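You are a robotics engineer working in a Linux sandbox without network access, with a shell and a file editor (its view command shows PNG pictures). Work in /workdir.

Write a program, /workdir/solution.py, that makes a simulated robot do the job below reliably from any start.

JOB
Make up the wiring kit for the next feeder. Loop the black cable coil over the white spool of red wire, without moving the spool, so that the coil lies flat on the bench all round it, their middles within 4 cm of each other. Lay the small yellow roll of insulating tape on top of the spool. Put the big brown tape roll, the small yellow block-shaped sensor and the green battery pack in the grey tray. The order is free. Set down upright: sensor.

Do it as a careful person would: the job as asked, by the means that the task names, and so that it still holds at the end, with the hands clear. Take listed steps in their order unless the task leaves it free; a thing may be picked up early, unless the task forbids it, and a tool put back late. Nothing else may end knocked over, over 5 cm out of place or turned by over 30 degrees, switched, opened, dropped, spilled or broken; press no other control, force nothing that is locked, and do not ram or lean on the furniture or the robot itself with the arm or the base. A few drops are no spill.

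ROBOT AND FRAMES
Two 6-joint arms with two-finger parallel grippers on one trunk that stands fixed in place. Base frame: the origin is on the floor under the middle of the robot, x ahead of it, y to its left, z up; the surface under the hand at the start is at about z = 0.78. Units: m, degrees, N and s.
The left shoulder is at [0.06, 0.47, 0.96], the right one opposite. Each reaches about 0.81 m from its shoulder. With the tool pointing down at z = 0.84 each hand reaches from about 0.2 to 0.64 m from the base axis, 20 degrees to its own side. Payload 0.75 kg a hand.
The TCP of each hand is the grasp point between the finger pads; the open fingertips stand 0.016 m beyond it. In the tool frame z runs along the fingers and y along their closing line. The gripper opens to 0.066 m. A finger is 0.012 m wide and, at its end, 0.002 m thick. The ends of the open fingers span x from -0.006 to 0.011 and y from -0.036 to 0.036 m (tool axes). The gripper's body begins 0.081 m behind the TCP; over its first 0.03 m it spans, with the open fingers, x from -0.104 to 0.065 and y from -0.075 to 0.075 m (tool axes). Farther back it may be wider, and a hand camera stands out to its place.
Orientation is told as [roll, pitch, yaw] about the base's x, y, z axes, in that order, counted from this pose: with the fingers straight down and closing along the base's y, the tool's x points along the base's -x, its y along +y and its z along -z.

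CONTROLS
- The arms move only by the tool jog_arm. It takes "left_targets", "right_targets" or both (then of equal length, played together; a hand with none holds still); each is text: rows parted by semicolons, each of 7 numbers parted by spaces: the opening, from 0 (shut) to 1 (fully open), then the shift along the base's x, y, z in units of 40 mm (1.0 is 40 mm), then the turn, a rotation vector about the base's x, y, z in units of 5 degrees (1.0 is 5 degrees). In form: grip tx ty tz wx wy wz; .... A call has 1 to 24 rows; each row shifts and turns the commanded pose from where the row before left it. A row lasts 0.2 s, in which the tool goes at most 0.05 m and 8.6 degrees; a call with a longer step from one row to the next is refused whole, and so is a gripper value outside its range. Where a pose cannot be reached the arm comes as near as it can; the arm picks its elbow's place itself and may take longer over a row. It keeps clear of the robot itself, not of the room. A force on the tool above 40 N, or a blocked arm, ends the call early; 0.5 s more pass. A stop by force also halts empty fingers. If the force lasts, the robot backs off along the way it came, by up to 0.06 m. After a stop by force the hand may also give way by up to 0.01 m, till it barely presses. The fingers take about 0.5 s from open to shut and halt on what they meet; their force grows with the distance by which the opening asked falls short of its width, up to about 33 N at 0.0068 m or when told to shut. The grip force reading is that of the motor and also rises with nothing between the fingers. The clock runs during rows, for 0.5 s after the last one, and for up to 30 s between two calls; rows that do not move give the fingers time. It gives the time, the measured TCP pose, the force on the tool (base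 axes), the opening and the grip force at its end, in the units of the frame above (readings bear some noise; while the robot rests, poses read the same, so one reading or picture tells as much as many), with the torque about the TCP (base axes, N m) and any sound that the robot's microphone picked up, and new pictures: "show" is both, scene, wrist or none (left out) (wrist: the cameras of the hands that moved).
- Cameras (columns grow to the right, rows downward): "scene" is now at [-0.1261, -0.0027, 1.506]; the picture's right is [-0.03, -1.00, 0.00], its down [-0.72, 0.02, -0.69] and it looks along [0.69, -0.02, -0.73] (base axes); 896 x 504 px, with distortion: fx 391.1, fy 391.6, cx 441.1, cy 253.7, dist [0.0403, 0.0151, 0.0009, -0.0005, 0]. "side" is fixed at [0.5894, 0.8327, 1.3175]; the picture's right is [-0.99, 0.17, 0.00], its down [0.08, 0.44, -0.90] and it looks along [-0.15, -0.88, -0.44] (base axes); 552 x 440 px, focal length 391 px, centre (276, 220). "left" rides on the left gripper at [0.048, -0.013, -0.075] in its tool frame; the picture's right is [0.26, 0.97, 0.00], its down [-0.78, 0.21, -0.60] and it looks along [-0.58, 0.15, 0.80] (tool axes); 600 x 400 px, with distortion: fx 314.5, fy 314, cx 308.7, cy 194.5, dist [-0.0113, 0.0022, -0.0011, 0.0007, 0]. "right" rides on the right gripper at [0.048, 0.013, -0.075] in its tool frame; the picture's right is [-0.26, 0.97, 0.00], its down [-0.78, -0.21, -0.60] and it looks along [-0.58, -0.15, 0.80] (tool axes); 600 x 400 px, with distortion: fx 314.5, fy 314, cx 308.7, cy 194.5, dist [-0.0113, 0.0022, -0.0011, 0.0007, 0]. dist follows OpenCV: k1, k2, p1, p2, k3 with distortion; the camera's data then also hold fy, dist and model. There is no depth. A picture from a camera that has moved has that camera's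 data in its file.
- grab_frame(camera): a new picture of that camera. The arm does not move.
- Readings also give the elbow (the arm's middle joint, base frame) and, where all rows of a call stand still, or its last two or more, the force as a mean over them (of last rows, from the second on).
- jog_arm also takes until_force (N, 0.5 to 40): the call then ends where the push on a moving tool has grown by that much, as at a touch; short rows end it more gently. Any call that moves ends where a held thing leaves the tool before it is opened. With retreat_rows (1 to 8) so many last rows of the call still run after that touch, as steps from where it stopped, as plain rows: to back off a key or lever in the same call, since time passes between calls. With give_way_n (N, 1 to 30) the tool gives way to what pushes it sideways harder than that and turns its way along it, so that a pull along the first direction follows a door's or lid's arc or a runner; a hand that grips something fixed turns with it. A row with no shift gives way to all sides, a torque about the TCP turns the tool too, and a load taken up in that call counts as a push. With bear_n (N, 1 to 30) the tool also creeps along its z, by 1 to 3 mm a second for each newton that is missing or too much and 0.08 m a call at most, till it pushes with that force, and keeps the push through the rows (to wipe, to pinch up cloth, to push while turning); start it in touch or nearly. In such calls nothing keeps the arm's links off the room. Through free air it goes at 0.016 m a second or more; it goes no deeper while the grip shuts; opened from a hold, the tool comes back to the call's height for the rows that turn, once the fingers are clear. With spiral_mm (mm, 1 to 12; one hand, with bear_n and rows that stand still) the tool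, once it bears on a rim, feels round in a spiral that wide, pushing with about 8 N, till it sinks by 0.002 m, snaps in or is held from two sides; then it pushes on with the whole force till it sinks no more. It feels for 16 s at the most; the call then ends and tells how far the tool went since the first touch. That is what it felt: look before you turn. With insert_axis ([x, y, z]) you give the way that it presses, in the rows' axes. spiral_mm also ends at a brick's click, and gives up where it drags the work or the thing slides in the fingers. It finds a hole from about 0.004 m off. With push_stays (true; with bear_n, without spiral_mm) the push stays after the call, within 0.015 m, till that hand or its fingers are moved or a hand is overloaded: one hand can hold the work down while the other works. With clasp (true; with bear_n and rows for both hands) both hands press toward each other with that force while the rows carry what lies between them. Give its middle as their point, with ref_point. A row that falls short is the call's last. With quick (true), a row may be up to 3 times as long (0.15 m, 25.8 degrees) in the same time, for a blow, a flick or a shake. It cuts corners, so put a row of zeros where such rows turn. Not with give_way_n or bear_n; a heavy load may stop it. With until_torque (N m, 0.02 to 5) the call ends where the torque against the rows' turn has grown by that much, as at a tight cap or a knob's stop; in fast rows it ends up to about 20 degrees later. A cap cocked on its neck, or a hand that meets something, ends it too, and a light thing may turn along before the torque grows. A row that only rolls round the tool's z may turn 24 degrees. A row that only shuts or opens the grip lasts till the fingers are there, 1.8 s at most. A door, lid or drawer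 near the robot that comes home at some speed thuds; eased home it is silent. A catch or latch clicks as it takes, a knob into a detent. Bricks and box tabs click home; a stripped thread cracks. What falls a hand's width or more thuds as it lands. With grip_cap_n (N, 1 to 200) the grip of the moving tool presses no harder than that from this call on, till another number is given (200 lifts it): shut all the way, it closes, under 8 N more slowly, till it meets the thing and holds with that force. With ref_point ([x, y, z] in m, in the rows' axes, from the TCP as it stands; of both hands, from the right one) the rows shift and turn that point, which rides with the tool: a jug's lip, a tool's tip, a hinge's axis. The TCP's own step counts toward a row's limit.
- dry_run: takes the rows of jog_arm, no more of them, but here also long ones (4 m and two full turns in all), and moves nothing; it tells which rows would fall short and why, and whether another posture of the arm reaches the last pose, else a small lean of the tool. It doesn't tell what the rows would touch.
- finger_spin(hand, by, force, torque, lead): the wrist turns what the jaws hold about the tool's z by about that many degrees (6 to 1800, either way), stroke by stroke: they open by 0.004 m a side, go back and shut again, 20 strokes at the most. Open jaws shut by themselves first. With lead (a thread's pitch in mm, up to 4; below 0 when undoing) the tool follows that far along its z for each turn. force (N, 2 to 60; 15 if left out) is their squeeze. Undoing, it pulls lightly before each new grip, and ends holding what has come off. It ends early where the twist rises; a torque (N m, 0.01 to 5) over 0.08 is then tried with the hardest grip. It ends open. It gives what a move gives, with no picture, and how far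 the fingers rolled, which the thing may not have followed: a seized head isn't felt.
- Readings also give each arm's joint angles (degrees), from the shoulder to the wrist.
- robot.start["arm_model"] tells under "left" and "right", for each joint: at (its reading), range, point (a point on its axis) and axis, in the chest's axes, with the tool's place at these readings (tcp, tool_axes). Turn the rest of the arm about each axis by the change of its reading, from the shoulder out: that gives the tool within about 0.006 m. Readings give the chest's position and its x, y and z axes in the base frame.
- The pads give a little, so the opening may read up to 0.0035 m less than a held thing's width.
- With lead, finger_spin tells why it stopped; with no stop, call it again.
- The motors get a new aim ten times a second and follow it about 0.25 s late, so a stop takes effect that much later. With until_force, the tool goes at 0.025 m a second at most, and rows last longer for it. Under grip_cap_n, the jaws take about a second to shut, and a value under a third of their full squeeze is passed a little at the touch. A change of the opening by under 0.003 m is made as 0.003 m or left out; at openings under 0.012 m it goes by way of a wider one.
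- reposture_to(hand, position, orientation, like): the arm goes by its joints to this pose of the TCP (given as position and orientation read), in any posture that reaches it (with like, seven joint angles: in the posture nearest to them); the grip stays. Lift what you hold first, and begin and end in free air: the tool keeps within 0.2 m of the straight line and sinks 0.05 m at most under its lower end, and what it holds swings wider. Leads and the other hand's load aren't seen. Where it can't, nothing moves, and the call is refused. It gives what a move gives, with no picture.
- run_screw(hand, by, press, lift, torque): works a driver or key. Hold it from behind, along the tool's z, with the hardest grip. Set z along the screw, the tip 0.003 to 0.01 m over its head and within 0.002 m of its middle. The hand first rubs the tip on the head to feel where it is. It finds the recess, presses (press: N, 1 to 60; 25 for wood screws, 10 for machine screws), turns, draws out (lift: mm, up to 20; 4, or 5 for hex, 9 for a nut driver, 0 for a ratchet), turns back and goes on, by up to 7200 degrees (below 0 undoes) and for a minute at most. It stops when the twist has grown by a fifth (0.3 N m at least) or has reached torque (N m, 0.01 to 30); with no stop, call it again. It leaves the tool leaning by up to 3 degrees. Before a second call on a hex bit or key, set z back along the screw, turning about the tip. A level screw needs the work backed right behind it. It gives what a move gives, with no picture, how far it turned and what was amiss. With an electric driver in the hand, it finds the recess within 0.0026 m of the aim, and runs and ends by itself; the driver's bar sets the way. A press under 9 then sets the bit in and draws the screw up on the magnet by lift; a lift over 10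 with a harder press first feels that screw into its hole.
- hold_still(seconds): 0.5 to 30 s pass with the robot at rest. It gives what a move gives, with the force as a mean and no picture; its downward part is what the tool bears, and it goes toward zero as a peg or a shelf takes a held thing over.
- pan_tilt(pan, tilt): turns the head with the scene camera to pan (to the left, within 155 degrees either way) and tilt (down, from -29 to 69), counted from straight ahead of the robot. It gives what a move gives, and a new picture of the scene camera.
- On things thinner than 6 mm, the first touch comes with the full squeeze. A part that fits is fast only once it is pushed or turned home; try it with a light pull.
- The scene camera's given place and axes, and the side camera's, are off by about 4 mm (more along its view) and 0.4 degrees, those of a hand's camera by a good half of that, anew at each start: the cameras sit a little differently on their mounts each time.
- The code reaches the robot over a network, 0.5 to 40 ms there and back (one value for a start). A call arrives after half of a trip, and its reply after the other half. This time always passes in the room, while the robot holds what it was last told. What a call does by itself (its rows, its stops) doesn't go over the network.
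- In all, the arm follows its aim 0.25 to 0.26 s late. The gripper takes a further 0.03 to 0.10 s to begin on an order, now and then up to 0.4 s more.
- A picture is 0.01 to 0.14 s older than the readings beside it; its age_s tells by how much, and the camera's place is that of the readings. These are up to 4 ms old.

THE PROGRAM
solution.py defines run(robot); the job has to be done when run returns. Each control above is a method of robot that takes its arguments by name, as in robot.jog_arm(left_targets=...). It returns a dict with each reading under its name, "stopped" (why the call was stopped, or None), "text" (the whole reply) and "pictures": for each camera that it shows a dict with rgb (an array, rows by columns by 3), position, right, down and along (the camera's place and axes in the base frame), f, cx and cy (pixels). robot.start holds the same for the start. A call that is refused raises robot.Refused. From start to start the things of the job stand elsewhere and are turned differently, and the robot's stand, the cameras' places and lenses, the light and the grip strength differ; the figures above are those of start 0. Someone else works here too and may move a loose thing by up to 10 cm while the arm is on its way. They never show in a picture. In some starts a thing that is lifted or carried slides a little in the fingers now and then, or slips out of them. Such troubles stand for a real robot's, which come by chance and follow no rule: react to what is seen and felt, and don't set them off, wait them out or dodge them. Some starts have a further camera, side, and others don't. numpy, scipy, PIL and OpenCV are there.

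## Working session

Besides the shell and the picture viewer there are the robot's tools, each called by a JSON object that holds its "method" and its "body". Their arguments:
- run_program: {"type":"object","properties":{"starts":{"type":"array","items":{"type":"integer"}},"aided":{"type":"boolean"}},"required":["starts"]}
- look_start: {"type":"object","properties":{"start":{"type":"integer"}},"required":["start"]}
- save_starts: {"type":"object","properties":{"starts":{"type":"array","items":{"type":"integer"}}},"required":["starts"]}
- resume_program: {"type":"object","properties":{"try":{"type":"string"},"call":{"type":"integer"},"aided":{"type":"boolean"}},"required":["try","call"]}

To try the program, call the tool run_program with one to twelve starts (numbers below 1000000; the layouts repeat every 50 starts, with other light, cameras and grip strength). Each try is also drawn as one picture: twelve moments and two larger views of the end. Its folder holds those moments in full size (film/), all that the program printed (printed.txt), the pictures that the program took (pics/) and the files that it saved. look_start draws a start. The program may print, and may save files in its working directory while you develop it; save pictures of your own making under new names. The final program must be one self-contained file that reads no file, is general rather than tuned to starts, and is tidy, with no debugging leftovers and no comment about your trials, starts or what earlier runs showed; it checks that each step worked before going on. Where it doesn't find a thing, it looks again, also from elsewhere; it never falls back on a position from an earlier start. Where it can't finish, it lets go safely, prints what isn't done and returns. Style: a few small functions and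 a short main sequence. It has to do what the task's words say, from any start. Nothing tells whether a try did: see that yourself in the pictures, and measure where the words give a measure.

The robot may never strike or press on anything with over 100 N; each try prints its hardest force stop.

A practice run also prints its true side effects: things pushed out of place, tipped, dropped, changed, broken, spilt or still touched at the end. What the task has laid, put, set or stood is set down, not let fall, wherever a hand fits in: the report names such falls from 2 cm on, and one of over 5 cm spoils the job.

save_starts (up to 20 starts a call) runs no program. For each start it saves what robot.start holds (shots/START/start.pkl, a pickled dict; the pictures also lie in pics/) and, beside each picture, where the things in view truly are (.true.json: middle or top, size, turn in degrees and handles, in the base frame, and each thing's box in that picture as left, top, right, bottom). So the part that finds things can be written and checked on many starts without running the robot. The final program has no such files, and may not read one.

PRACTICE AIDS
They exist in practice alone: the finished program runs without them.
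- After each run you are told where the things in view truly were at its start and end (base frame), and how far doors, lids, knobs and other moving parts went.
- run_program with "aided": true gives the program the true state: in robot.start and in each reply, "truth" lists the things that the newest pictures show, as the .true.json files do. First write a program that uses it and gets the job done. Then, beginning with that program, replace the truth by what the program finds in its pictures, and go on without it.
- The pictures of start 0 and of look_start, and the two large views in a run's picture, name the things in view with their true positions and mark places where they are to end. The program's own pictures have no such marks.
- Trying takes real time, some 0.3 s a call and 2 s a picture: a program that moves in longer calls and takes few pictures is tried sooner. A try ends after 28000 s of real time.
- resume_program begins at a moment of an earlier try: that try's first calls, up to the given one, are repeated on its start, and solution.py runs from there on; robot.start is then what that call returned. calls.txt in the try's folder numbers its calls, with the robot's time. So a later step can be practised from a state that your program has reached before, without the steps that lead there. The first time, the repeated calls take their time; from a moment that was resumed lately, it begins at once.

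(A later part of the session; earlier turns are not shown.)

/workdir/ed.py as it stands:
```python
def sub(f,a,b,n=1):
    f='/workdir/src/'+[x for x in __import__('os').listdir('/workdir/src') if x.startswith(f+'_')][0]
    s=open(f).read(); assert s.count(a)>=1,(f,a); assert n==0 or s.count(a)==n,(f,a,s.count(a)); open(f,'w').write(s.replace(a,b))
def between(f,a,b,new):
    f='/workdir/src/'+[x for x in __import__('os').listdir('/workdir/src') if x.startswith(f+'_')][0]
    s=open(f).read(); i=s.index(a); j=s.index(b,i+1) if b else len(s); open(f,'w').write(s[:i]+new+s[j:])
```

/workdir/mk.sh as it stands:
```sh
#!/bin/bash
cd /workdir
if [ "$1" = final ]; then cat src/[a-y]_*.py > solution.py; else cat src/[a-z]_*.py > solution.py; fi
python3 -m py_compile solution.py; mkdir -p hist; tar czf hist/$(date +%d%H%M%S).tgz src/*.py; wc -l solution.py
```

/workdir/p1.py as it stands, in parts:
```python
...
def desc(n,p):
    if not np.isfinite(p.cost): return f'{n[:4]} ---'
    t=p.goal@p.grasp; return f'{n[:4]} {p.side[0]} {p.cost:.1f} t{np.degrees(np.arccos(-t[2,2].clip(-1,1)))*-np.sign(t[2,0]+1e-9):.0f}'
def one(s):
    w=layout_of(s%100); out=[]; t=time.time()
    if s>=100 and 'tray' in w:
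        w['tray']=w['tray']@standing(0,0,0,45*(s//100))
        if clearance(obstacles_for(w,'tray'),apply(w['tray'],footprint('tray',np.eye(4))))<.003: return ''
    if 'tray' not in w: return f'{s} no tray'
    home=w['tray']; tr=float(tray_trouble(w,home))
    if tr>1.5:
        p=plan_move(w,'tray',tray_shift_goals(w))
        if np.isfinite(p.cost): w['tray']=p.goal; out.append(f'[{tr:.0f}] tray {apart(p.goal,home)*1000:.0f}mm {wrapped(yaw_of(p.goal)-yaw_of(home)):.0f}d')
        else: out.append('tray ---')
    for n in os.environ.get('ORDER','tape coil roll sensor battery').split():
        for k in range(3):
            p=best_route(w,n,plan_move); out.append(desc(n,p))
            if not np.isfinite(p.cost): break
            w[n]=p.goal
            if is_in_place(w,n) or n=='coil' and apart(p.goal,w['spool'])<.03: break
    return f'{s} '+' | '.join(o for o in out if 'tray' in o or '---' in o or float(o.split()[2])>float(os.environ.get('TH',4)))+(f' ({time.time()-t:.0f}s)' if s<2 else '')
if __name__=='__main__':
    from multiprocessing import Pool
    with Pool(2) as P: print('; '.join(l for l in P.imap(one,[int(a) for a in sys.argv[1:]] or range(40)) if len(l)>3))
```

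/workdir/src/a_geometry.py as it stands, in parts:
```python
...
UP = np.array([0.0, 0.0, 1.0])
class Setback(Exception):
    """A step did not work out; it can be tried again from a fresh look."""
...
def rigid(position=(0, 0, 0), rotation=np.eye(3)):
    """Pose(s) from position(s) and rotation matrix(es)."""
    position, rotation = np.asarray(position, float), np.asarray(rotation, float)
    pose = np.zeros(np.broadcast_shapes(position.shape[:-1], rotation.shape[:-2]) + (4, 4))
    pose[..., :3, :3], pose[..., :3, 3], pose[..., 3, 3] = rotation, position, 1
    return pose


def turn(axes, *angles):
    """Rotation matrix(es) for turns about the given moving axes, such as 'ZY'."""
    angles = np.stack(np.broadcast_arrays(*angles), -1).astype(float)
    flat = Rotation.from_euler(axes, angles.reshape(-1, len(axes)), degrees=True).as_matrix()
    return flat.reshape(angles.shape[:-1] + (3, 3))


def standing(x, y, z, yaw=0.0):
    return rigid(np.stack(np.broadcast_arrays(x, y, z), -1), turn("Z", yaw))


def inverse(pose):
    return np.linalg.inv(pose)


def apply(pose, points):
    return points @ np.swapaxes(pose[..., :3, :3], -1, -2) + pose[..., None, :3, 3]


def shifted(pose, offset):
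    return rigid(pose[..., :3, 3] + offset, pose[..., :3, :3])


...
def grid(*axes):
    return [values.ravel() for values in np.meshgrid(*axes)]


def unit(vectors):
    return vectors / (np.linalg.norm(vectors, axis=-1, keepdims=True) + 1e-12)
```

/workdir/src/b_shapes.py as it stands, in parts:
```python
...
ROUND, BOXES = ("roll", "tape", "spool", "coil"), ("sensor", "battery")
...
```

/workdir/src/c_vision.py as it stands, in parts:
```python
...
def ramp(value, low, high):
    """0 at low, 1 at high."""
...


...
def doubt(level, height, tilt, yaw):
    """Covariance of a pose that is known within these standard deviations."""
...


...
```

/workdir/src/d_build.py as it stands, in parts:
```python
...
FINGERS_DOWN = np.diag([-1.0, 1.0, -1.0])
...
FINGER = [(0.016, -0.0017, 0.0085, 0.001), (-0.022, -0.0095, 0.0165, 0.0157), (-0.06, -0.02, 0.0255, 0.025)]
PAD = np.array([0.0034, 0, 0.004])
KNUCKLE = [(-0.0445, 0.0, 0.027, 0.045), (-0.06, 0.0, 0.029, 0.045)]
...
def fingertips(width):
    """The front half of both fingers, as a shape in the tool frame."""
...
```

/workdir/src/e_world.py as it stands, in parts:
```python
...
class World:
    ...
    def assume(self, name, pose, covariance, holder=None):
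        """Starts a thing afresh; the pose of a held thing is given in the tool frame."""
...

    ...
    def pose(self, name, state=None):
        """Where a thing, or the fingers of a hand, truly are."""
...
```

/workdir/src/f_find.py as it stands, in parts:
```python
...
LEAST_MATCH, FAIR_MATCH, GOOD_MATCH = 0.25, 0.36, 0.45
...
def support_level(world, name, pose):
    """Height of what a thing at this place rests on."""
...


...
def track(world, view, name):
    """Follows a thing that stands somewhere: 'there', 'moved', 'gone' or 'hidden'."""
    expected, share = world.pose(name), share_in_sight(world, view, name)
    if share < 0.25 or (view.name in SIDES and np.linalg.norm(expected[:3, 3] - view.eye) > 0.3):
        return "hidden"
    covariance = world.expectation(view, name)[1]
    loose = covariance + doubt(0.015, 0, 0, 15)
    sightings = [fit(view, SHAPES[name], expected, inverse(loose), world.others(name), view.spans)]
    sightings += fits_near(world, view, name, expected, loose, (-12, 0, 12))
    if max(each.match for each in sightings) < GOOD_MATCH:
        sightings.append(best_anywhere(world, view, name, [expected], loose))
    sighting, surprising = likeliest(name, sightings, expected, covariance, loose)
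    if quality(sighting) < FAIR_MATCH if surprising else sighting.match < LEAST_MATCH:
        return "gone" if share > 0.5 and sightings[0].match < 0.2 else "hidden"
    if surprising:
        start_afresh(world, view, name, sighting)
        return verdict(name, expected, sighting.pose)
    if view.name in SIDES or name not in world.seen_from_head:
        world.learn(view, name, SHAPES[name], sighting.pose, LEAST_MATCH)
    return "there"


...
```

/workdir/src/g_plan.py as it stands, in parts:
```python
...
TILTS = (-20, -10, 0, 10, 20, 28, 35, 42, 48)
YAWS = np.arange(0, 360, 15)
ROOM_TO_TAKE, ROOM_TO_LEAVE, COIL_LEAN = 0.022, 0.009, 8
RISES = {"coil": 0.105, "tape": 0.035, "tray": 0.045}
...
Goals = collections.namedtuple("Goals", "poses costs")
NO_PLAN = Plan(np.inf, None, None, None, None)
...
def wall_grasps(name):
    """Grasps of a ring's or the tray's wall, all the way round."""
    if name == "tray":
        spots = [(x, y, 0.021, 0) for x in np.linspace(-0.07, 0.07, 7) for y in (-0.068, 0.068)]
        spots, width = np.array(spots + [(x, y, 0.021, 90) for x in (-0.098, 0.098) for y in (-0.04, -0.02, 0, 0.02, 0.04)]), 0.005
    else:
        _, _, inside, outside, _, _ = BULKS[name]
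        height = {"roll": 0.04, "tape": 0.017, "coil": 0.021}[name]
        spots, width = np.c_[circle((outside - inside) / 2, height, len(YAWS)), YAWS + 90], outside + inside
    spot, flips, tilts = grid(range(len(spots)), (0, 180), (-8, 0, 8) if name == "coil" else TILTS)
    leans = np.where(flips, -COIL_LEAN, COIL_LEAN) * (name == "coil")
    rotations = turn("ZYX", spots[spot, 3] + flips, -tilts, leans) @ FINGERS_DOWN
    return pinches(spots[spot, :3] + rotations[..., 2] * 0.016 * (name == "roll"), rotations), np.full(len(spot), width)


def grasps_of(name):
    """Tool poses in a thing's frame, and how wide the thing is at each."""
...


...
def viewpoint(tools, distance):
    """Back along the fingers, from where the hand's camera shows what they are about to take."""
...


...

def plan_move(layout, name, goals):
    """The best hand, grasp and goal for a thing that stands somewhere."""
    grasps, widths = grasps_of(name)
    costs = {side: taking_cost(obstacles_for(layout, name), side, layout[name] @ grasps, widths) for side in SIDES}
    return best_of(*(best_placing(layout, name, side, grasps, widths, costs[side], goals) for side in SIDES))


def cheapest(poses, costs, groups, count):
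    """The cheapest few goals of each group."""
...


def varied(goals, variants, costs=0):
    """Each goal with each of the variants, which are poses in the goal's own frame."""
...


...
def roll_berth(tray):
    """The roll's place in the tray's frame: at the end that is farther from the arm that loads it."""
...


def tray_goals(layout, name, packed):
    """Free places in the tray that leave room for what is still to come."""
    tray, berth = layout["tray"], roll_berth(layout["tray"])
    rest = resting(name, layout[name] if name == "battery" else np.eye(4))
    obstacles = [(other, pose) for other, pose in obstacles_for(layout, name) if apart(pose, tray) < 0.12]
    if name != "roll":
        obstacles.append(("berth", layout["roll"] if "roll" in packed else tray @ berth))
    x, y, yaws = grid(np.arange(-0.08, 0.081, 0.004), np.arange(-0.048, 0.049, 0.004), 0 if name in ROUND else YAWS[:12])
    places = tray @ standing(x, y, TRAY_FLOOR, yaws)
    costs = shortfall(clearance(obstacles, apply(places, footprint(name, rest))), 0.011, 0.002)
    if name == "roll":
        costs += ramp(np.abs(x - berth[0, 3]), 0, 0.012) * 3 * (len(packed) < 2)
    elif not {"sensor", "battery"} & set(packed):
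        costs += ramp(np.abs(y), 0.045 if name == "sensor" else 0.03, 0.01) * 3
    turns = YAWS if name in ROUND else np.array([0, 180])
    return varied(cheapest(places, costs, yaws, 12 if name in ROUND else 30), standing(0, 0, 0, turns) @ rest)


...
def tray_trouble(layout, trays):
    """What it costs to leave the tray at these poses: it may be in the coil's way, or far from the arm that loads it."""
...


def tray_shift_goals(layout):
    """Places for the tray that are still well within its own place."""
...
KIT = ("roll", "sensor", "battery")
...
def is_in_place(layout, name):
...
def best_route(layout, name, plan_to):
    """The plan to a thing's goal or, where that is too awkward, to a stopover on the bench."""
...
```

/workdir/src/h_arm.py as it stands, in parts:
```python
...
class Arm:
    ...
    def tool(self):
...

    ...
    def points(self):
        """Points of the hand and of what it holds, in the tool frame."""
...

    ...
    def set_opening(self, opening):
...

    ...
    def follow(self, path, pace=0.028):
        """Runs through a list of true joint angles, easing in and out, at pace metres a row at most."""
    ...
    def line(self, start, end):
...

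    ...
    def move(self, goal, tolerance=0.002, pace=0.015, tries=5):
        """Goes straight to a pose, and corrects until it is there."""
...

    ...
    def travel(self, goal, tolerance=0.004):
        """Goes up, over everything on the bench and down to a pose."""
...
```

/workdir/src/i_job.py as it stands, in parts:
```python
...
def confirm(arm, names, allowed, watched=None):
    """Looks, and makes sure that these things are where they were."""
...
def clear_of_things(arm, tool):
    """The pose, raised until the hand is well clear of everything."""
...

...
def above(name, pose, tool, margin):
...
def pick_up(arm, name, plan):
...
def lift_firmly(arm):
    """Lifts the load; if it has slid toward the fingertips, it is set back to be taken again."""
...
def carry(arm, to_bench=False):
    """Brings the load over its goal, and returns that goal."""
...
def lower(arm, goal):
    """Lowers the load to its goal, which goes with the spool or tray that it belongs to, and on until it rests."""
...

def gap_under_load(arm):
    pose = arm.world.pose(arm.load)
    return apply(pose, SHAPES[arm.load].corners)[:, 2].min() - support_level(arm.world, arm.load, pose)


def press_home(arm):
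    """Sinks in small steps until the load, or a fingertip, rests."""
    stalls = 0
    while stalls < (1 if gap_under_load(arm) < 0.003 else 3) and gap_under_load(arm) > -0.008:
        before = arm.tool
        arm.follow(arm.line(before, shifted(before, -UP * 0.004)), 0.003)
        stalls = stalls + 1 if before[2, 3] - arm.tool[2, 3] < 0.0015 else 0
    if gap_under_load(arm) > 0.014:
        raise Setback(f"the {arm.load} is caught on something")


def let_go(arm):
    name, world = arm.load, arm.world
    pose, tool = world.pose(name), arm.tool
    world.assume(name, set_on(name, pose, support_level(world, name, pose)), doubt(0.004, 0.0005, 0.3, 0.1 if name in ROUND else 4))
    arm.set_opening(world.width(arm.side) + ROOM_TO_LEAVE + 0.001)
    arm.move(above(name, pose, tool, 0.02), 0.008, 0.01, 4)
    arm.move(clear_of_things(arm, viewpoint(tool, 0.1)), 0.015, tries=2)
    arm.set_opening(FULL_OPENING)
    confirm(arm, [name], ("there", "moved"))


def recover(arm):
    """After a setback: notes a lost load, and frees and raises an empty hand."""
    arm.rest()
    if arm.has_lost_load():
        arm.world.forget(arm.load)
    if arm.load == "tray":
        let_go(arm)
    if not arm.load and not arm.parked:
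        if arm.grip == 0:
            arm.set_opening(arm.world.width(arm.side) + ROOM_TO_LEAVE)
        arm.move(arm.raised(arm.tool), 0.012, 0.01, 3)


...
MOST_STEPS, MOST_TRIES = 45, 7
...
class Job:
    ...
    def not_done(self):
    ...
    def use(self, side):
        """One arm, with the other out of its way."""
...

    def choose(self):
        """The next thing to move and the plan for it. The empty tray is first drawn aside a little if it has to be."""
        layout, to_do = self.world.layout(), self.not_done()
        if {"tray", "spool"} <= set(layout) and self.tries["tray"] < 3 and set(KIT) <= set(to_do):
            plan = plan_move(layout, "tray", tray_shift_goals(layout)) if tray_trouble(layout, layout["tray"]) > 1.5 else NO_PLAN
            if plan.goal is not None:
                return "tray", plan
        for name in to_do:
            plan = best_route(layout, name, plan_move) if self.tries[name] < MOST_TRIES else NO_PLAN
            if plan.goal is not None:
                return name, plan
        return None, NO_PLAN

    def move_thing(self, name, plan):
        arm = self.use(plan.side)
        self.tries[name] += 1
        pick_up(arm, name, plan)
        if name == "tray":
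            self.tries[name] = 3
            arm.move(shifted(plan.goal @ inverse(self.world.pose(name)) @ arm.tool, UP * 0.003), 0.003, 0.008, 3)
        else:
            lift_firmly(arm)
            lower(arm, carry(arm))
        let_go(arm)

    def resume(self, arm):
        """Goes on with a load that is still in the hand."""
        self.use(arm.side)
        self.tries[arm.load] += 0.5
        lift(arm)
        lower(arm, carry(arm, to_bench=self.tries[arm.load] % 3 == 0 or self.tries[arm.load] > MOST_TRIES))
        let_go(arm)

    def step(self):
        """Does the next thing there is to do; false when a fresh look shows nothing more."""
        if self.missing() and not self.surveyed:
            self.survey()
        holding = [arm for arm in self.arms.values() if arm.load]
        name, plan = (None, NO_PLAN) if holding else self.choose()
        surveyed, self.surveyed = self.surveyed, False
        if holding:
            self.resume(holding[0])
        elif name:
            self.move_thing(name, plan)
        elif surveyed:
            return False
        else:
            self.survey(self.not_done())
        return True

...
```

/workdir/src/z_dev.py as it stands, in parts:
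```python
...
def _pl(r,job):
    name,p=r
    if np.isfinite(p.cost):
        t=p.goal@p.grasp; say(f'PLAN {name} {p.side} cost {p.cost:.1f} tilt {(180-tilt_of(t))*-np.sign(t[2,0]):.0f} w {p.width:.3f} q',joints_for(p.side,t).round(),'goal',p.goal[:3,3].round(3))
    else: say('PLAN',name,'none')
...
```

View /workdir/v/a.png

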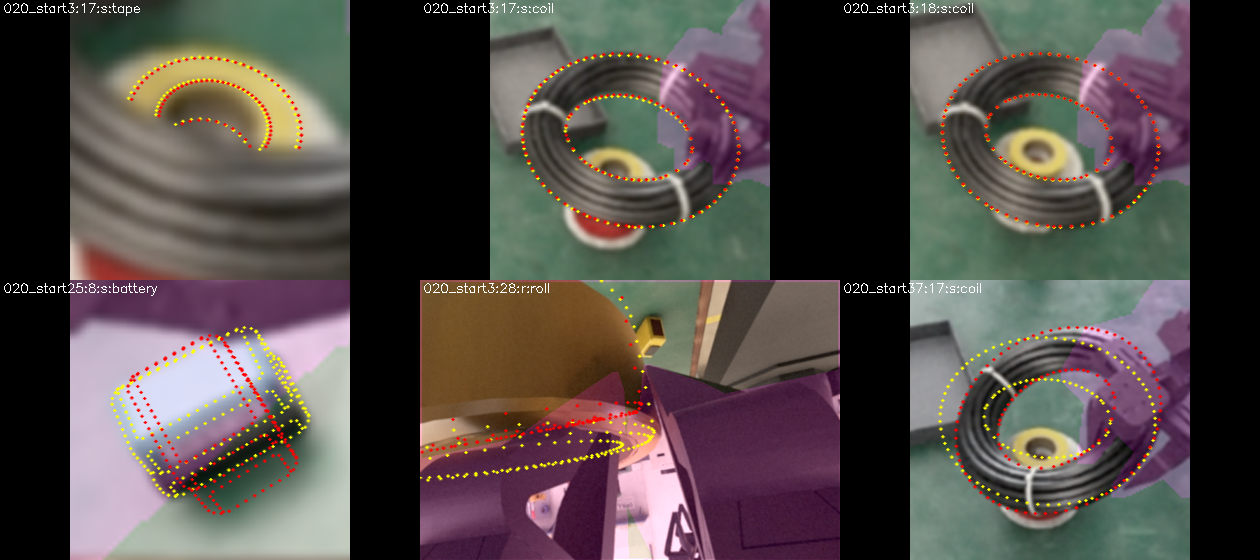

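```bash
cd /workdir; export OMP_NUM_THREADS=1; cat > e1.py <<'E'
from ed import *
sub('f','''    if max(each.match for each in sightings) < GOOD_MATCH:''','''    if max(each.match for each in sightings) < (GOOD_MATCH if share > 0.75 else LEAST_MATCH):''')
sub('g','''(0, 180), (-8, 0, 8) if name == "coil" else TILTS)''','''(0, 180), {"coil": (-8, 0, 8), "roll": TILTS[:-2]}.get(name, TILTS))''')
sub('g','''def plan_move(layout, name, goals):
    """The best hand, grasp and goal for a thing that stands somewhere."""
    grasps, widths = grasps_of(name)
''','''def plan_move(layout, name, goals, holds=None):
    """The best hand, grasp and goal for a thing that stands somewhere."""
    grasps, widths = holds or grasps_of(name)
''')
sub('g','''        costs += ramp(np.abs(x - berth[0, 3]), 0, 0.012) * 3 * (len(packed) < 2)
''','''        costs += np.interp(np.abs(x - berth[0, 3]), (0, 0.012, 0.09), (0, 1.5, 2.5)) * (len(packed) < 2)
''')
sub('g','''    turns = YAWS if name in ROUND else np.array([0, 180])
    return varied(cheapest(places, costs, yaws, 12 if name in ROUND else 30), standing(0, 0, 0, turns) @ rest)
''','''    groups, count, turns = (np.round(x / 0.012), 8, YAWS) if name in ROUND else (yaws, 30, np.array([0, 180]))
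    return varied(cheapest(places, costs, groups, count), standing(0, 0, 0, turns) @ rest)


def plan_nudge(layout):
    """The plan to push the roll on to its berth with the shut fingertips, if it stands short of it."""
    roll, tray = layout["roll"], layout["tray"]
    way = tray[:3, 0] * (roll_berth(tray) - inverse(tray) @ roll)[0, 3]
    if np.linalg.norm(way) < 0.011:
        return NO_PLAN
    rotations = turn("ZY", *grid(YAWS, TILTS)[:1], -grid(YAWS, TILTS)[1]) @ FINGERS_DOWN
    rotations = rotations[rotations[..., 2] @ way >= 0]
    tools = rigid(roll[:3, 3] - unit(way) * (0.052 + RUN_UP) + UP * 0.034 - rotations @ FINGERTIP, rotations)
    goals = Goals(shifted(roll, way + unit(way) * RUN_UP)[None], np.zeros(1))
    return plan_move(layout, "roll", goals, (inverse(roll) @ tools, np.zeros(len(tools))))
''')
sub('g','''    rotations = turn("ZY", *grid(YAWS, TILTS)[:1], -grid(YAWS, TILTS)[1]) @ FINGERS_DOWN
''','''    rotations = turn("ZY", *grid(YAWS, np.negative(TILTS))) @ FINGERS_DOWN
''')
sub('g','ROOM_TO_TAKE, ROOM_TO_LEAVE, COIL_LEAN = 0.022, 0.009, 8','ROOM_TO_TAKE, ROOM_TO_LEAVE, RUN_UP, COIL_LEAN = 0.022, 0.009, 0.014, 8')
sub('d','PAD = np.array([0.0034, 0, 0.004])','PAD, FINGERTIP = np.array([0.0034, 0, 0.004]), np.array([0.0034, 0, 0.016])')
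between('i','def gap_under_load(arm):','def let_go(','''def press_home(arm):
    """Sinks in small steps until the load, or a fingertip, rests."""
    level, stalls = support_level(arm.world, arm.load, arm.world.pose(arm.load)), 0

    def gap():
        return apply(arm.tool, arm.points())[:, 2].min() - level

    while stalls < np.clip(gap() / 0.003, 1, 3) and gap() > -0.008:
        before = arm.tool
        arm.follow(arm.line(before, shifted(before, -UP * 0.004)), 0.003)
        stalls = stalls + 1 if before[2, 3] - arm.tool[2, 3] < 0.0015 else 0
    if gap() > 0.014:
        raise Setback(f"the {arm.load} is caught on something")


''')
sub('i','''def recover(arm):''','''def nudge(arm, name, plan):
    """Pushes a thing along with the shut fingertips."""
    world, way = arm.world, plan.goal[:3, 3] - arm.world.pose(name)[:3, 3]
    arm.set_opening(0)
    arm.travel(clear_of_things(arm, viewpoint(world.pose(name) @ plan.grasp, 0.08)), 0.01)
    confirm(arm, [name], ("there", "hidden"))
    start = world.pose(name) @ plan.grasp
    arm.move(above(name, world.pose(name), start, 0.012), 0.004)
    arm.move(start, pace=0.008, tries=3)
    arm.move(shifted(start, way), 0.004, 0.008, 3)
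    world.assume(name, shifted(world.pose(name), way - unit(way) * RUN_UP), doubt(0.008, 0.0005, 0.3, 0.1))
    arm.move(clear_of_things(arm, viewpoint(arm.tool, 0.1)), 0.015, tries=2)
    confirm(arm, [name], ("there", "moved"))


def recover(arm):''')
between('i','    def choose(self):','    def resume(','''    def choose(self):
        """The next action, the thing that it is for and its plan; the tray and the roll in it first make room if need be."""
        layout, to_do = self.world.layout(), self.not_done()
        options = []
        if {"tray", "spool"} <= set(layout) and set(KIT) <= set(to_do) and tray_trouble(layout, layout["tray"]) > 1.5:
            options.append((self.shift_tray, "tray", lambda: plan_move(layout, "tray", tray_shift_goals(layout))))
        if "roll" not in to_do and set(BOXES) <= set(to_do):
            options.append((nudge, "roll", lambda: plan_nudge(layout)))
        options += [(move_thing, name, lambda name=name: best_route(layout, name, plan_move)) for name in to_do]
        for action, name, make_plan in options:
            plan = make_plan() if self.tries[name] < MOST_TRIES else NO_PLAN
            if plan.goal is not None:
                return action, name, plan
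        return None, None, NO_PLAN

    def shift_tray(self, arm, name, plan):
        """Drags the empty tray, and only once, so that it stays near its place."""
        pick_up(arm, name, plan)
        self.tries[name] = MOST_TRIES
        arm.move(shifted(plan.goal @ inverse(self.world.pose(name)) @ arm.tool, UP * 0.003), 0.003, 0.008, 3)
        let_go(arm)

''')
sub('i','''def nudge(arm, name, plan):''','''def move_thing(arm, name, plan):
    pick_up(arm, name, plan)
    lift_firmly(arm)
    lower(arm, carry(arm))
    let_go(arm)


def nudge(arm, name, plan):''')
sub('i','''        name, plan = (None, NO_PLAN) if holding else self.choose()''','''        action, name, plan = (None, None, NO_PLAN) if holding else self.choose()''')
sub('i','''        elif name:
            self.move_thing(name, plan)''','''        elif action:
            self.tries[name] += 1
            action(self.use(plan.side), name, plan)''')
sub('z','''    name,p=r
''','''    act,name,p=r; name=name if act!=nudge else 'NUDGE'
''')
s=open('p1.py').read()
s=s.replace("            w[n]=p.goal\n","""            w[n]=p.goal
            if n=='roll' and is_in_place(w,n):
                q=plan_nudge(w); d=abs((roll_berth(w['tray'])-inverse(w['tray'])@w[n])[0,3])
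                if d>.011: out.append(desc('nudg',q)+f' tray{d*1000:.0f}')
                if q.goal is not None: w[n]=shifted(q.goal,-unit(q.goal[:3,3]-w[n][:3,3])*RUN_UP)
""")
open('p1.py','w').write(s)
E
python3 e1.py; grep -n gap_under src/*;  time TH=4.5 python3 p1.py $(for k in 0 100 200 300; do for s in 3 10 12 22 29 31 34 37 38; do echo $((k+s)); done; done) | tr ';' '\n'
```

```text
3 [9] tray 39mm 0d | nudg r 1.9 t28 tray55
 10 batt l 6.1 t45
 12 [11] tray 39mm 15d | nudg l 1.2 t35 tray47
 22 [30] tray 38mm -15d | nudg l 1.1 t28 tray51
 29 [34] tray 35mm 20d | roll l 5.0 t35 | nudg l 3.2 t42 tray71
 31 [5] tray 32mm -10d | batt l 6.3 t38
 34 [16] tray 32mm 0d
 37 [10] tray 39mm 20d | nudg l 1.2 t35 tray47
 38 [12] tray 39mm -10d | nudg l 1.8 t35 tray55
 103 [8] tray 39mm 20d | nudg r 2.2 t28 tray59
 110 [3] tray 28mm -5d
 112 [5] tray 29mm 10d | sens l 5.5 t45 | batt l 4.9 t30
 122 [28] tray 36mm 0d
 129 [13] tray 39mm 0d | nudg l 2.7 t35 tray71
 131 [11] tray 39mm -15d | nudg l 1.4 t35 tray51
 134 roll l 4.9 t35 | nudg l 1.8 t42 tray43
 137 [4] tray 29mm 5d | batt l 6.2 t38
 138 [19] tray 39mm 0d | nudg l 2.7 t35 tray71
 203 [3] tray 21mm 15d | batt l 6.6 t-0 | batt r 4.8 t38
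 210 [6] tray 39mm -10d | nudg l 1.6 t28 tray67
 212 [7] tray 35mm -10d | batt l 5.3 t30
 222 [32] tray 35mm 20d | nudg l 2.5 t28 tray63
 229 [40] tray 39mm -20d | nudg l 2.7 t35 tray71
 231 [12] tray 39mm 15d | nudg l 2.6 t35 tray63
 234 [23] tray 34mm -10d | nudg l 2.2 t28 tray59
 237 [6] tray 36mm -10d
 238 [9] tray 36mm 15d | batt l 4.7 t38
 303 [4] tray 25mm -10d | batt l 5.4 t-0
 310 [3] tray 28mm 5d
 312 [12] tray 39mm -10d | nudg l 2.7 t35 tray63
 322 [8] tray 39mm 5d | nudg l 1.9 t28 tray71
 329 [33] tray 35mm 10d | roll l 6.3 t35 | nudg --- tray71 | batt ---
 331 [6] tray 36mm 10d
 334 [7] tray 39mm 0d | nudg l 1.8 t28 tray71
 337 [11] tray 39mm -10d | nudg l 2.5 t28 tray63
 338 [29] tray 38mm -15d | batt l 6.0 t38
real	2m22.781s
user	4m18.223s
sys	0m19.457s
```

```bash
cd /workdir && ./mk.sh && wc -l src/*.py solution.py && cat src/i_job.py
```

```text
1691 solution.py
    93 src/a_geometry.py
   126 src/b_shapes.py
   209 src/c_vision.py
    74 src/d_build.py
   113 src/e_world.py
    55 src/exp2.py
   227 src/f_find.py
   311 src/g_plan.py
   127 src/h_arm.py
   336 src/i_job.py
    24 src/kin0.py
    75 src/z_dev.py
  1691 solution.py
  3461 total
# ---------------------------------------------------------------- handling

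def look(arm, watched=None):
    arm.take_pictures()
    if arm.has_lost_load():
        raise Setback(f"the {arm.load} slipped out of the fingers")
    if arm.load:
        arm.world.loosen(arm.load, grip_doubt(arm.world.poses[arm.load], 0.4))
    return take_in(arm.world, arm.side, watched)


def confirm(arm, names, allowed, watched=None):
    """Looks, and makes sure that these things are where they were."""
    news = look(arm, watched)
    for name in names:
        if news[name] not in allowed:
            if news[name] != "moved":
                arm.world.forget(name)
            raise Setback(f"the {name} is not where it was ({news[name]})")


def clear_of_things(arm, tool):
    """The pose, raised until the hand is well clear of everything."""
    obstacles, points = obstacles_for(arm.world.layout(), arm.load), arm.points()
    while clearance(obstacles, apply(tool, points)) < 0.018:
        tool = shifted(tool, UP * 0.005)
    return tool


def finger_depth(name, pose, tool):
    """How far the fingertips reach below the top of a thing."""
    return apply(pose, SHAPES[name].corners)[:, 2].max() - apply(tool, hand_points(FULL_OPENING)[0])[:, 2].min()


def above(name, pose, tool, margin):
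    return shifted(tool, UP * (finger_depth(name, pose, tool) + margin))


def pick_up(arm, name, plan):
    world = arm.world

    def grasp():
        return world.pose(name) @ plan.grasp

    arm.set_opening(plan.width + ROOM_TO_TAKE)
    arm.travel(clear_of_things(arm, viewpoint(grasp(), 0.11)), 0.01)
    confirm(arm, [name], ("there",), watched=name)
    arm.move(above(name, world.pose(name), grasp(), 0.012), 0.004)
    confirm(arm, [name], ("there", "hidden"))
    arm.move(above(name, world.pose(name), grasp(), 0.008), pace=0.01)
    arm.move(grasp(), pace=0.008, tries=2)
    confirm(arm, [name], ("there", "hidden", "gone"))
    arm.move(grasp(), tries=3)
    off = step_between(np.eye(4), inverse(grasp()) @ arm.tool)
    if np.linalg.norm(off[:3]) > 0.007:
        raise Setback(f"the fingers did not get round the {name}")
    arm.set_opening(0)
    if not -0.007 < world.width(arm.side) - plan.width < 0.006:
        world.forget(name)
        raise Setback(f"the fingers did not close on the {name}")
    held = inverse(plan.grasp @ stepped(np.eye(4), off * [1, 0, 1, 0, 1, 0]))
    world.assume(name, held, grip_doubt(held, 1), arm.side)
    world.loosen(arm.side, np.diag([0.05, 0.15, 0.15, 0.3, 0.3, 0.3])**2)


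def lift(arm):
    """Raises the load, and sees how it has settled in the fingers."""
    high = arm.raised(arm.tool)
    arm.move(shifted(arm.tool, UP * min(high[2, 3] - arm.tool[2, 3], 0.03)), 0.01, 0.008, 2)
    arm.move(high, 0.012, tries=2)
    arm.world.loosen(arm.load, grip_doubt(arm.world.poses[arm.load], 1))
    look(arm)


def lift_firmly(arm):
    """Lifts the load; if it has slid toward the fingertips, it is set back to be taken again."""
    name, world = arm.load, arm.world
    origin, tool = world.pose(name), arm.tool
    lift(arm)
    if finger_depth(name, origin, origin @ inverse(world.pose(name)) @ arm.tool) < 0.68 * finger_depth(name, origin, tool):
        lower(arm, origin)
        let_go(arm)
        raise Setback(f"the {name} slid in the fingers")


def plan_setting_down(arm, to_bench):
    """The goal for the load, which may land at a tilt and settle flat between the pads: a slight one, or any on the bench."""
    name, layout = arm.load, arm.world.layout()
    held = inverse(arm.tool) @ layout[name]

    def plan_to(layout, name, goals, angles=np.arange(-8, 9, 4)):
        settled, sizes = slips(held, angles if name == "coil" else 0, angles, 0)
        widths = np.full(len(sizes), arm.world.width(arm.side))
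        return best_placing(layout, name, arm.side, inverse(settled), widths, (sizes * 2 / angles.max())**2, goals)

    plan = NO_PLAN if to_bench else best_route(layout, name, plan_to)
    if plan.goal is None:
        plan = plan_to(layout, name, bench_goals(layout, name, resting(name, layout[name])), np.arange(-40, 41, 10))
    if plan.goal is None:
        raise Setback(f"there is no way to set the {name} down")
    return plan.goal @ plan.grasp @ held


def carry(arm, to_bench=False):
    """Brings the load over its goal, and returns that goal."""
    name = arm.load
    for attempt in range(5):
        goal = plan_setting_down(arm, to_bench)
        hover = shifted(goal @ inverse(arm.world.pose(name)) @ arm.tool, UP * RISES.get(name, 0.065))
        if attempt and arm.miss(hover) < 0.02 * attempt:
            arm.move(hover)
            return goal
        arm.travel(hover)
        look(arm)
    raise Setback(f"the {name} did not get over its place")


def lower(arm, goal):
    """Lowers the load to its goal, which goes with the spool or tray that it belongs to, and on until it rests."""
    name, world = arm.load, arm.world
    bases = {base: world.pose(base) for base in world.poses if base == BASES[name] and apart(goal, world.pose(base)) < 0.12}

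    def tool(height):
        place = next((world.pose(base) @ inverse(before) @ goal for base, before in bases.items()), goal)
        return shifted(place @ inverse(world.pose(name)) @ arm.tool, UP * height)

    for height in (RISES.get(name, 0.065) * 0.7, 0.012):
        arm.move(tool(height), pace=0.01, tries=2)
        confirm(arm, [*bases, name], ("there", "hidden"))
        arm.move(tool(height), pace=0.01, tries=2)
        if apart(arm.tool, tool(0)) > 0.011:
            raise Setback(f"the {name} is not over its place")
    arm.move(tool(0.004), pace=0.005, tries=2)
    press_home(arm)


def press_home(arm):
    """Sinks in small steps until the load, or a fingertip, rests."""
    level, stalls = support_level(arm.world, arm.load, arm.world.pose(arm.load)), 0

    def gap():
        return apply(arm.tool, arm.points())[:, 2].min() - level

    while stalls < np.clip(gap() / 0.003, 1, 3) and gap() > -0.008:
        before = arm.tool
        arm.follow(arm.line(before, shifted(before, -UP * 0.004)), 0.003)
        stalls = stalls + 1 if before[2, 3] - arm.tool[2, 3] < 0.0015 else 0
    if gap() > 0.014:
        raise Setback(f"the {arm.load} is caught on something")


def let_go(arm):
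    name, world = arm.load, arm.world
    pose, tool = world.pose(name), arm.tool
    world.assume(name, set_on(name, pose, support_level(world, name, pose)), doubt(0.004, 0.0005, 0.3, 0.1 if name in ROUND else 4))
    arm.set_opening(world.width(arm.side) + ROOM_TO_LEAVE + 0.001)
    arm.move(above(name, pose, tool, 0.02), 0.008, 0.01, 4)
    arm.move(clear_of_things(arm, viewpoint(tool, 0.1)), 0.015, tries=2)
    arm.set_opening(FULL_OPENING)
    confirm(arm, [name], ("there", "moved"))


def move_thing(arm, name, plan):
    pick_up(arm, name, plan)
    lift_firmly(arm)
    lower(arm, carry(arm))
    let_go(arm)


def nudge(arm, name, plan):
    """Pushes a thing along with the shut fingertips."""
    world, way = arm.world, plan.goal[:3, 3] - arm.world.pose(name)[:3, 3]
    arm.set_opening(0)
    arm.travel(clear_of_things(arm, viewpoint(world.pose(name) @ plan.grasp, 0.08)), 0.01)
    confirm(arm, [name], ("there", "hidden"))
    start = world.pose(name) @ plan.grasp
    arm.move(above(name, world.pose(name), start, 0.012), 0.004)
    arm.move(start, pace=0.008, tries=3)
    arm.move(shifted(start, way), 0.004, 0.008, 3)
    world.assume(name, shifted(world.pose(name), way - unit(way) * RUN_UP), doubt(0.008, 0.0005, 0.3, 0.1))
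    arm.move(clear_of_things(arm, viewpoint(arm.tool, 0.1)), 0.015, tries=2)
    confirm(arm, [name], ("there", "moved"))


def recover(arm):
    """After a setback: notes a lost load, and frees and raises an empty hand."""
    arm.rest()
    if arm.has_lost_load():
        arm.world.forget(arm.load)
    if arm.load == "tray":
        let_go(arm)
    if not arm.load and not arm.parked:
        if arm.grip == 0:
            arm.set_opening(arm.world.width(arm.side) + ROOM_TO_LEAVE)
        arm.move(arm.raised(arm.tool), 0.012, 0.01, 3)


def give_up(arm):
    """Sets the load on the bench or, failing that, on whatever lies under it."""
    try:
        lift(arm)
        lower(arm, carry(arm, to_bench=True))
    except Setback:
        with contextlib.suppress(Setback):
            press_home(arm)
    let_go(arm)


# ---------------------------------------------------------------- the job

MOST_STEPS, MOST_TRIES = 45, 7
LOOKOUTS = [(side, rigid([x, y, 1.03], turn("Y", -tilt) @ FINGERS_DOWN))
            for side, y in (("left", 0.22), ("right", -0.22)) for x, tilt in ((0.2, 0), (0.45, 10))]
WORDS = {"tape": "the insulating tape is not on the spool", "coil": "the coil is not round the spool",
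         "roll": "the tape roll is not in the tray", "sensor": "the sensor is not upright in the tray",
         "battery": "the battery pack is not in the tray"}


class Job:
    def __init__(self, robot):
        self.robot, self.world = robot, World(robot.start)
        self.arms = {side: Arm(robot, self.world, side) for side in SIDES}
        self.tries, self.surveyed = collections.Counter(), False
        for side in SIDES:
            self.world.calibrate_hand_camera(side)

    def missing(self):
        return [name for name in SEARCH_ORDER if name not in self.world.poses and name != "stamp"]

    def not_done(self):
        return [name for name in BASES if self.world.holders.get(name) or not is_in_place(self.world.layout(), name)]

    def survey(self, doubted=()):
        """Looks over the bench with the head, then with the hands for what is doubted or was not made out."""
        world, qualities = self.world, {}
        for arm in self.arms.values():
            arm.park()
        world.reply = self.robot.pan_tilt(pan=0, tilt=50)
        view = world.view("scene")
        for name in SEARCH_ORDER:
            if name in world.poses and not world.holders[name] and (name in doubted or track(world, view, name) == "gone"):
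                world.forget(name)
            if name not in world.poses:
                qualities[name] = find(world, view, name)
        for side, lookout in LOOKOUTS:
            unsure = [name for name in qualities if name != "stamp"
                      and qualities[name] < (0.6 if name in doubted else 0.4 + 0.04 * self.tries[name])]
            if unsure and not self.arms[side].load:
                arm = self.use(side)
                arm.travel(lookout, 0.02)
                arm.set_opening(FULL_OPENING)
                arm.take_pictures()
                view = world.view(side)
                for name in unsure:
                    qualities[name] = max(qualities[name], find(world, view, name, max(qualities[name], FAIR_MATCH)))
        self.surveyed = True

    def use(self, side):
        """One arm, with the other out of its way."""
        self.arms["left" if side == "right" else "right"].park()
        return self.arms[side]

    def choose(self):
        """The next action, the thing that it is for and its plan; the tray and the roll in it first make room if need be."""
        layout, to_do = self.world.layout(), self.not_done()
        options = []
        if {"tray", "spool"} <= set(layout) and set(KIT) <= set(to_do) and tray_trouble(layout, layout["tray"]) > 1.5:
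            options.append((self.shift_tray, "tray", lambda: plan_move(layout, "tray", tray_shift_goals(layout))))
        if "roll" not in to_do and set(BOXES) <= set(to_do):
            options.append((nudge, "roll", lambda: plan_nudge(layout)))
        options += [(move_thing, name, lambda name=name: best_route(layout, name, plan_move)) for name in to_do]
        for action, name, make_plan in options:
            plan = make_plan() if self.tries[name] < MOST_TRIES else NO_PLAN
            if plan.goal is not None:
                return action, name, plan
        return None, None, NO_PLAN

    def shift_tray(self, arm, name, plan):
        """Drags the empty tray, and only once, so that it stays near its place."""
        pick_up(arm, name, plan)
        self.tries[name] = MOST_TRIES
        arm.move(shifted(plan.goal @ inverse(self.world.pose(name)) @ arm.tool, UP * 0.003), 0.003, 0.008, 3)
        let_go(arm)

    def resume(self, arm):
        """Goes on with a load that is still in the hand."""
        self.use(arm.side)
        self.tries[arm.load] += 0.5
        lift(arm)
        lower(arm, carry(arm, to_bench=self.tries[arm.load] % 3 == 0 or self.tries[arm.load] > MOST_TRIES))
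        let_go(arm)

    def step(self):
        """Does the next thing there is to do; false when a fresh look shows nothing more."""
        if self.missing() and not self.surveyed:
            self.survey()
        holding = [arm for arm in self.arms.values() if arm.load]
        action, name, plan = (None, None, NO_PLAN) if holding else self.choose()
        surveyed, self.surveyed = self.surveyed, False
        if holding:
            self.resume(holding[0])
        elif action:
            self.tries[name] += 1
            action(self.use(plan.side), name, plan)
        elif surveyed:
            return False
        else:
            self.survey(self.not_done())
        return True

    def recover(self):
        for arm in self.arms.values():
            with contextlib.suppress(Setback):
                recover(arm)

    def finish(self):
        """Empties the hands, takes them clear and says what is not done."""
        for arm in self.arms.values():
            with contextlib.suppress(Setback):
                if arm.load:
                    give_up(arm)
            with contextlib.suppress(Setback):
                arm.park()
        print("Not done: " + "; ".join(WORDS[name] for name in self.not_done()) if self.not_done() else "The kit is made up.")


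def run(robot):
    job = Job(robot)
    for _ in range(MOST_STEPS):
        try:
            if not job.step():
                break
        except Setback as setback:
            print("Setback:", setback)
            job.recover()
    job.finish()
```

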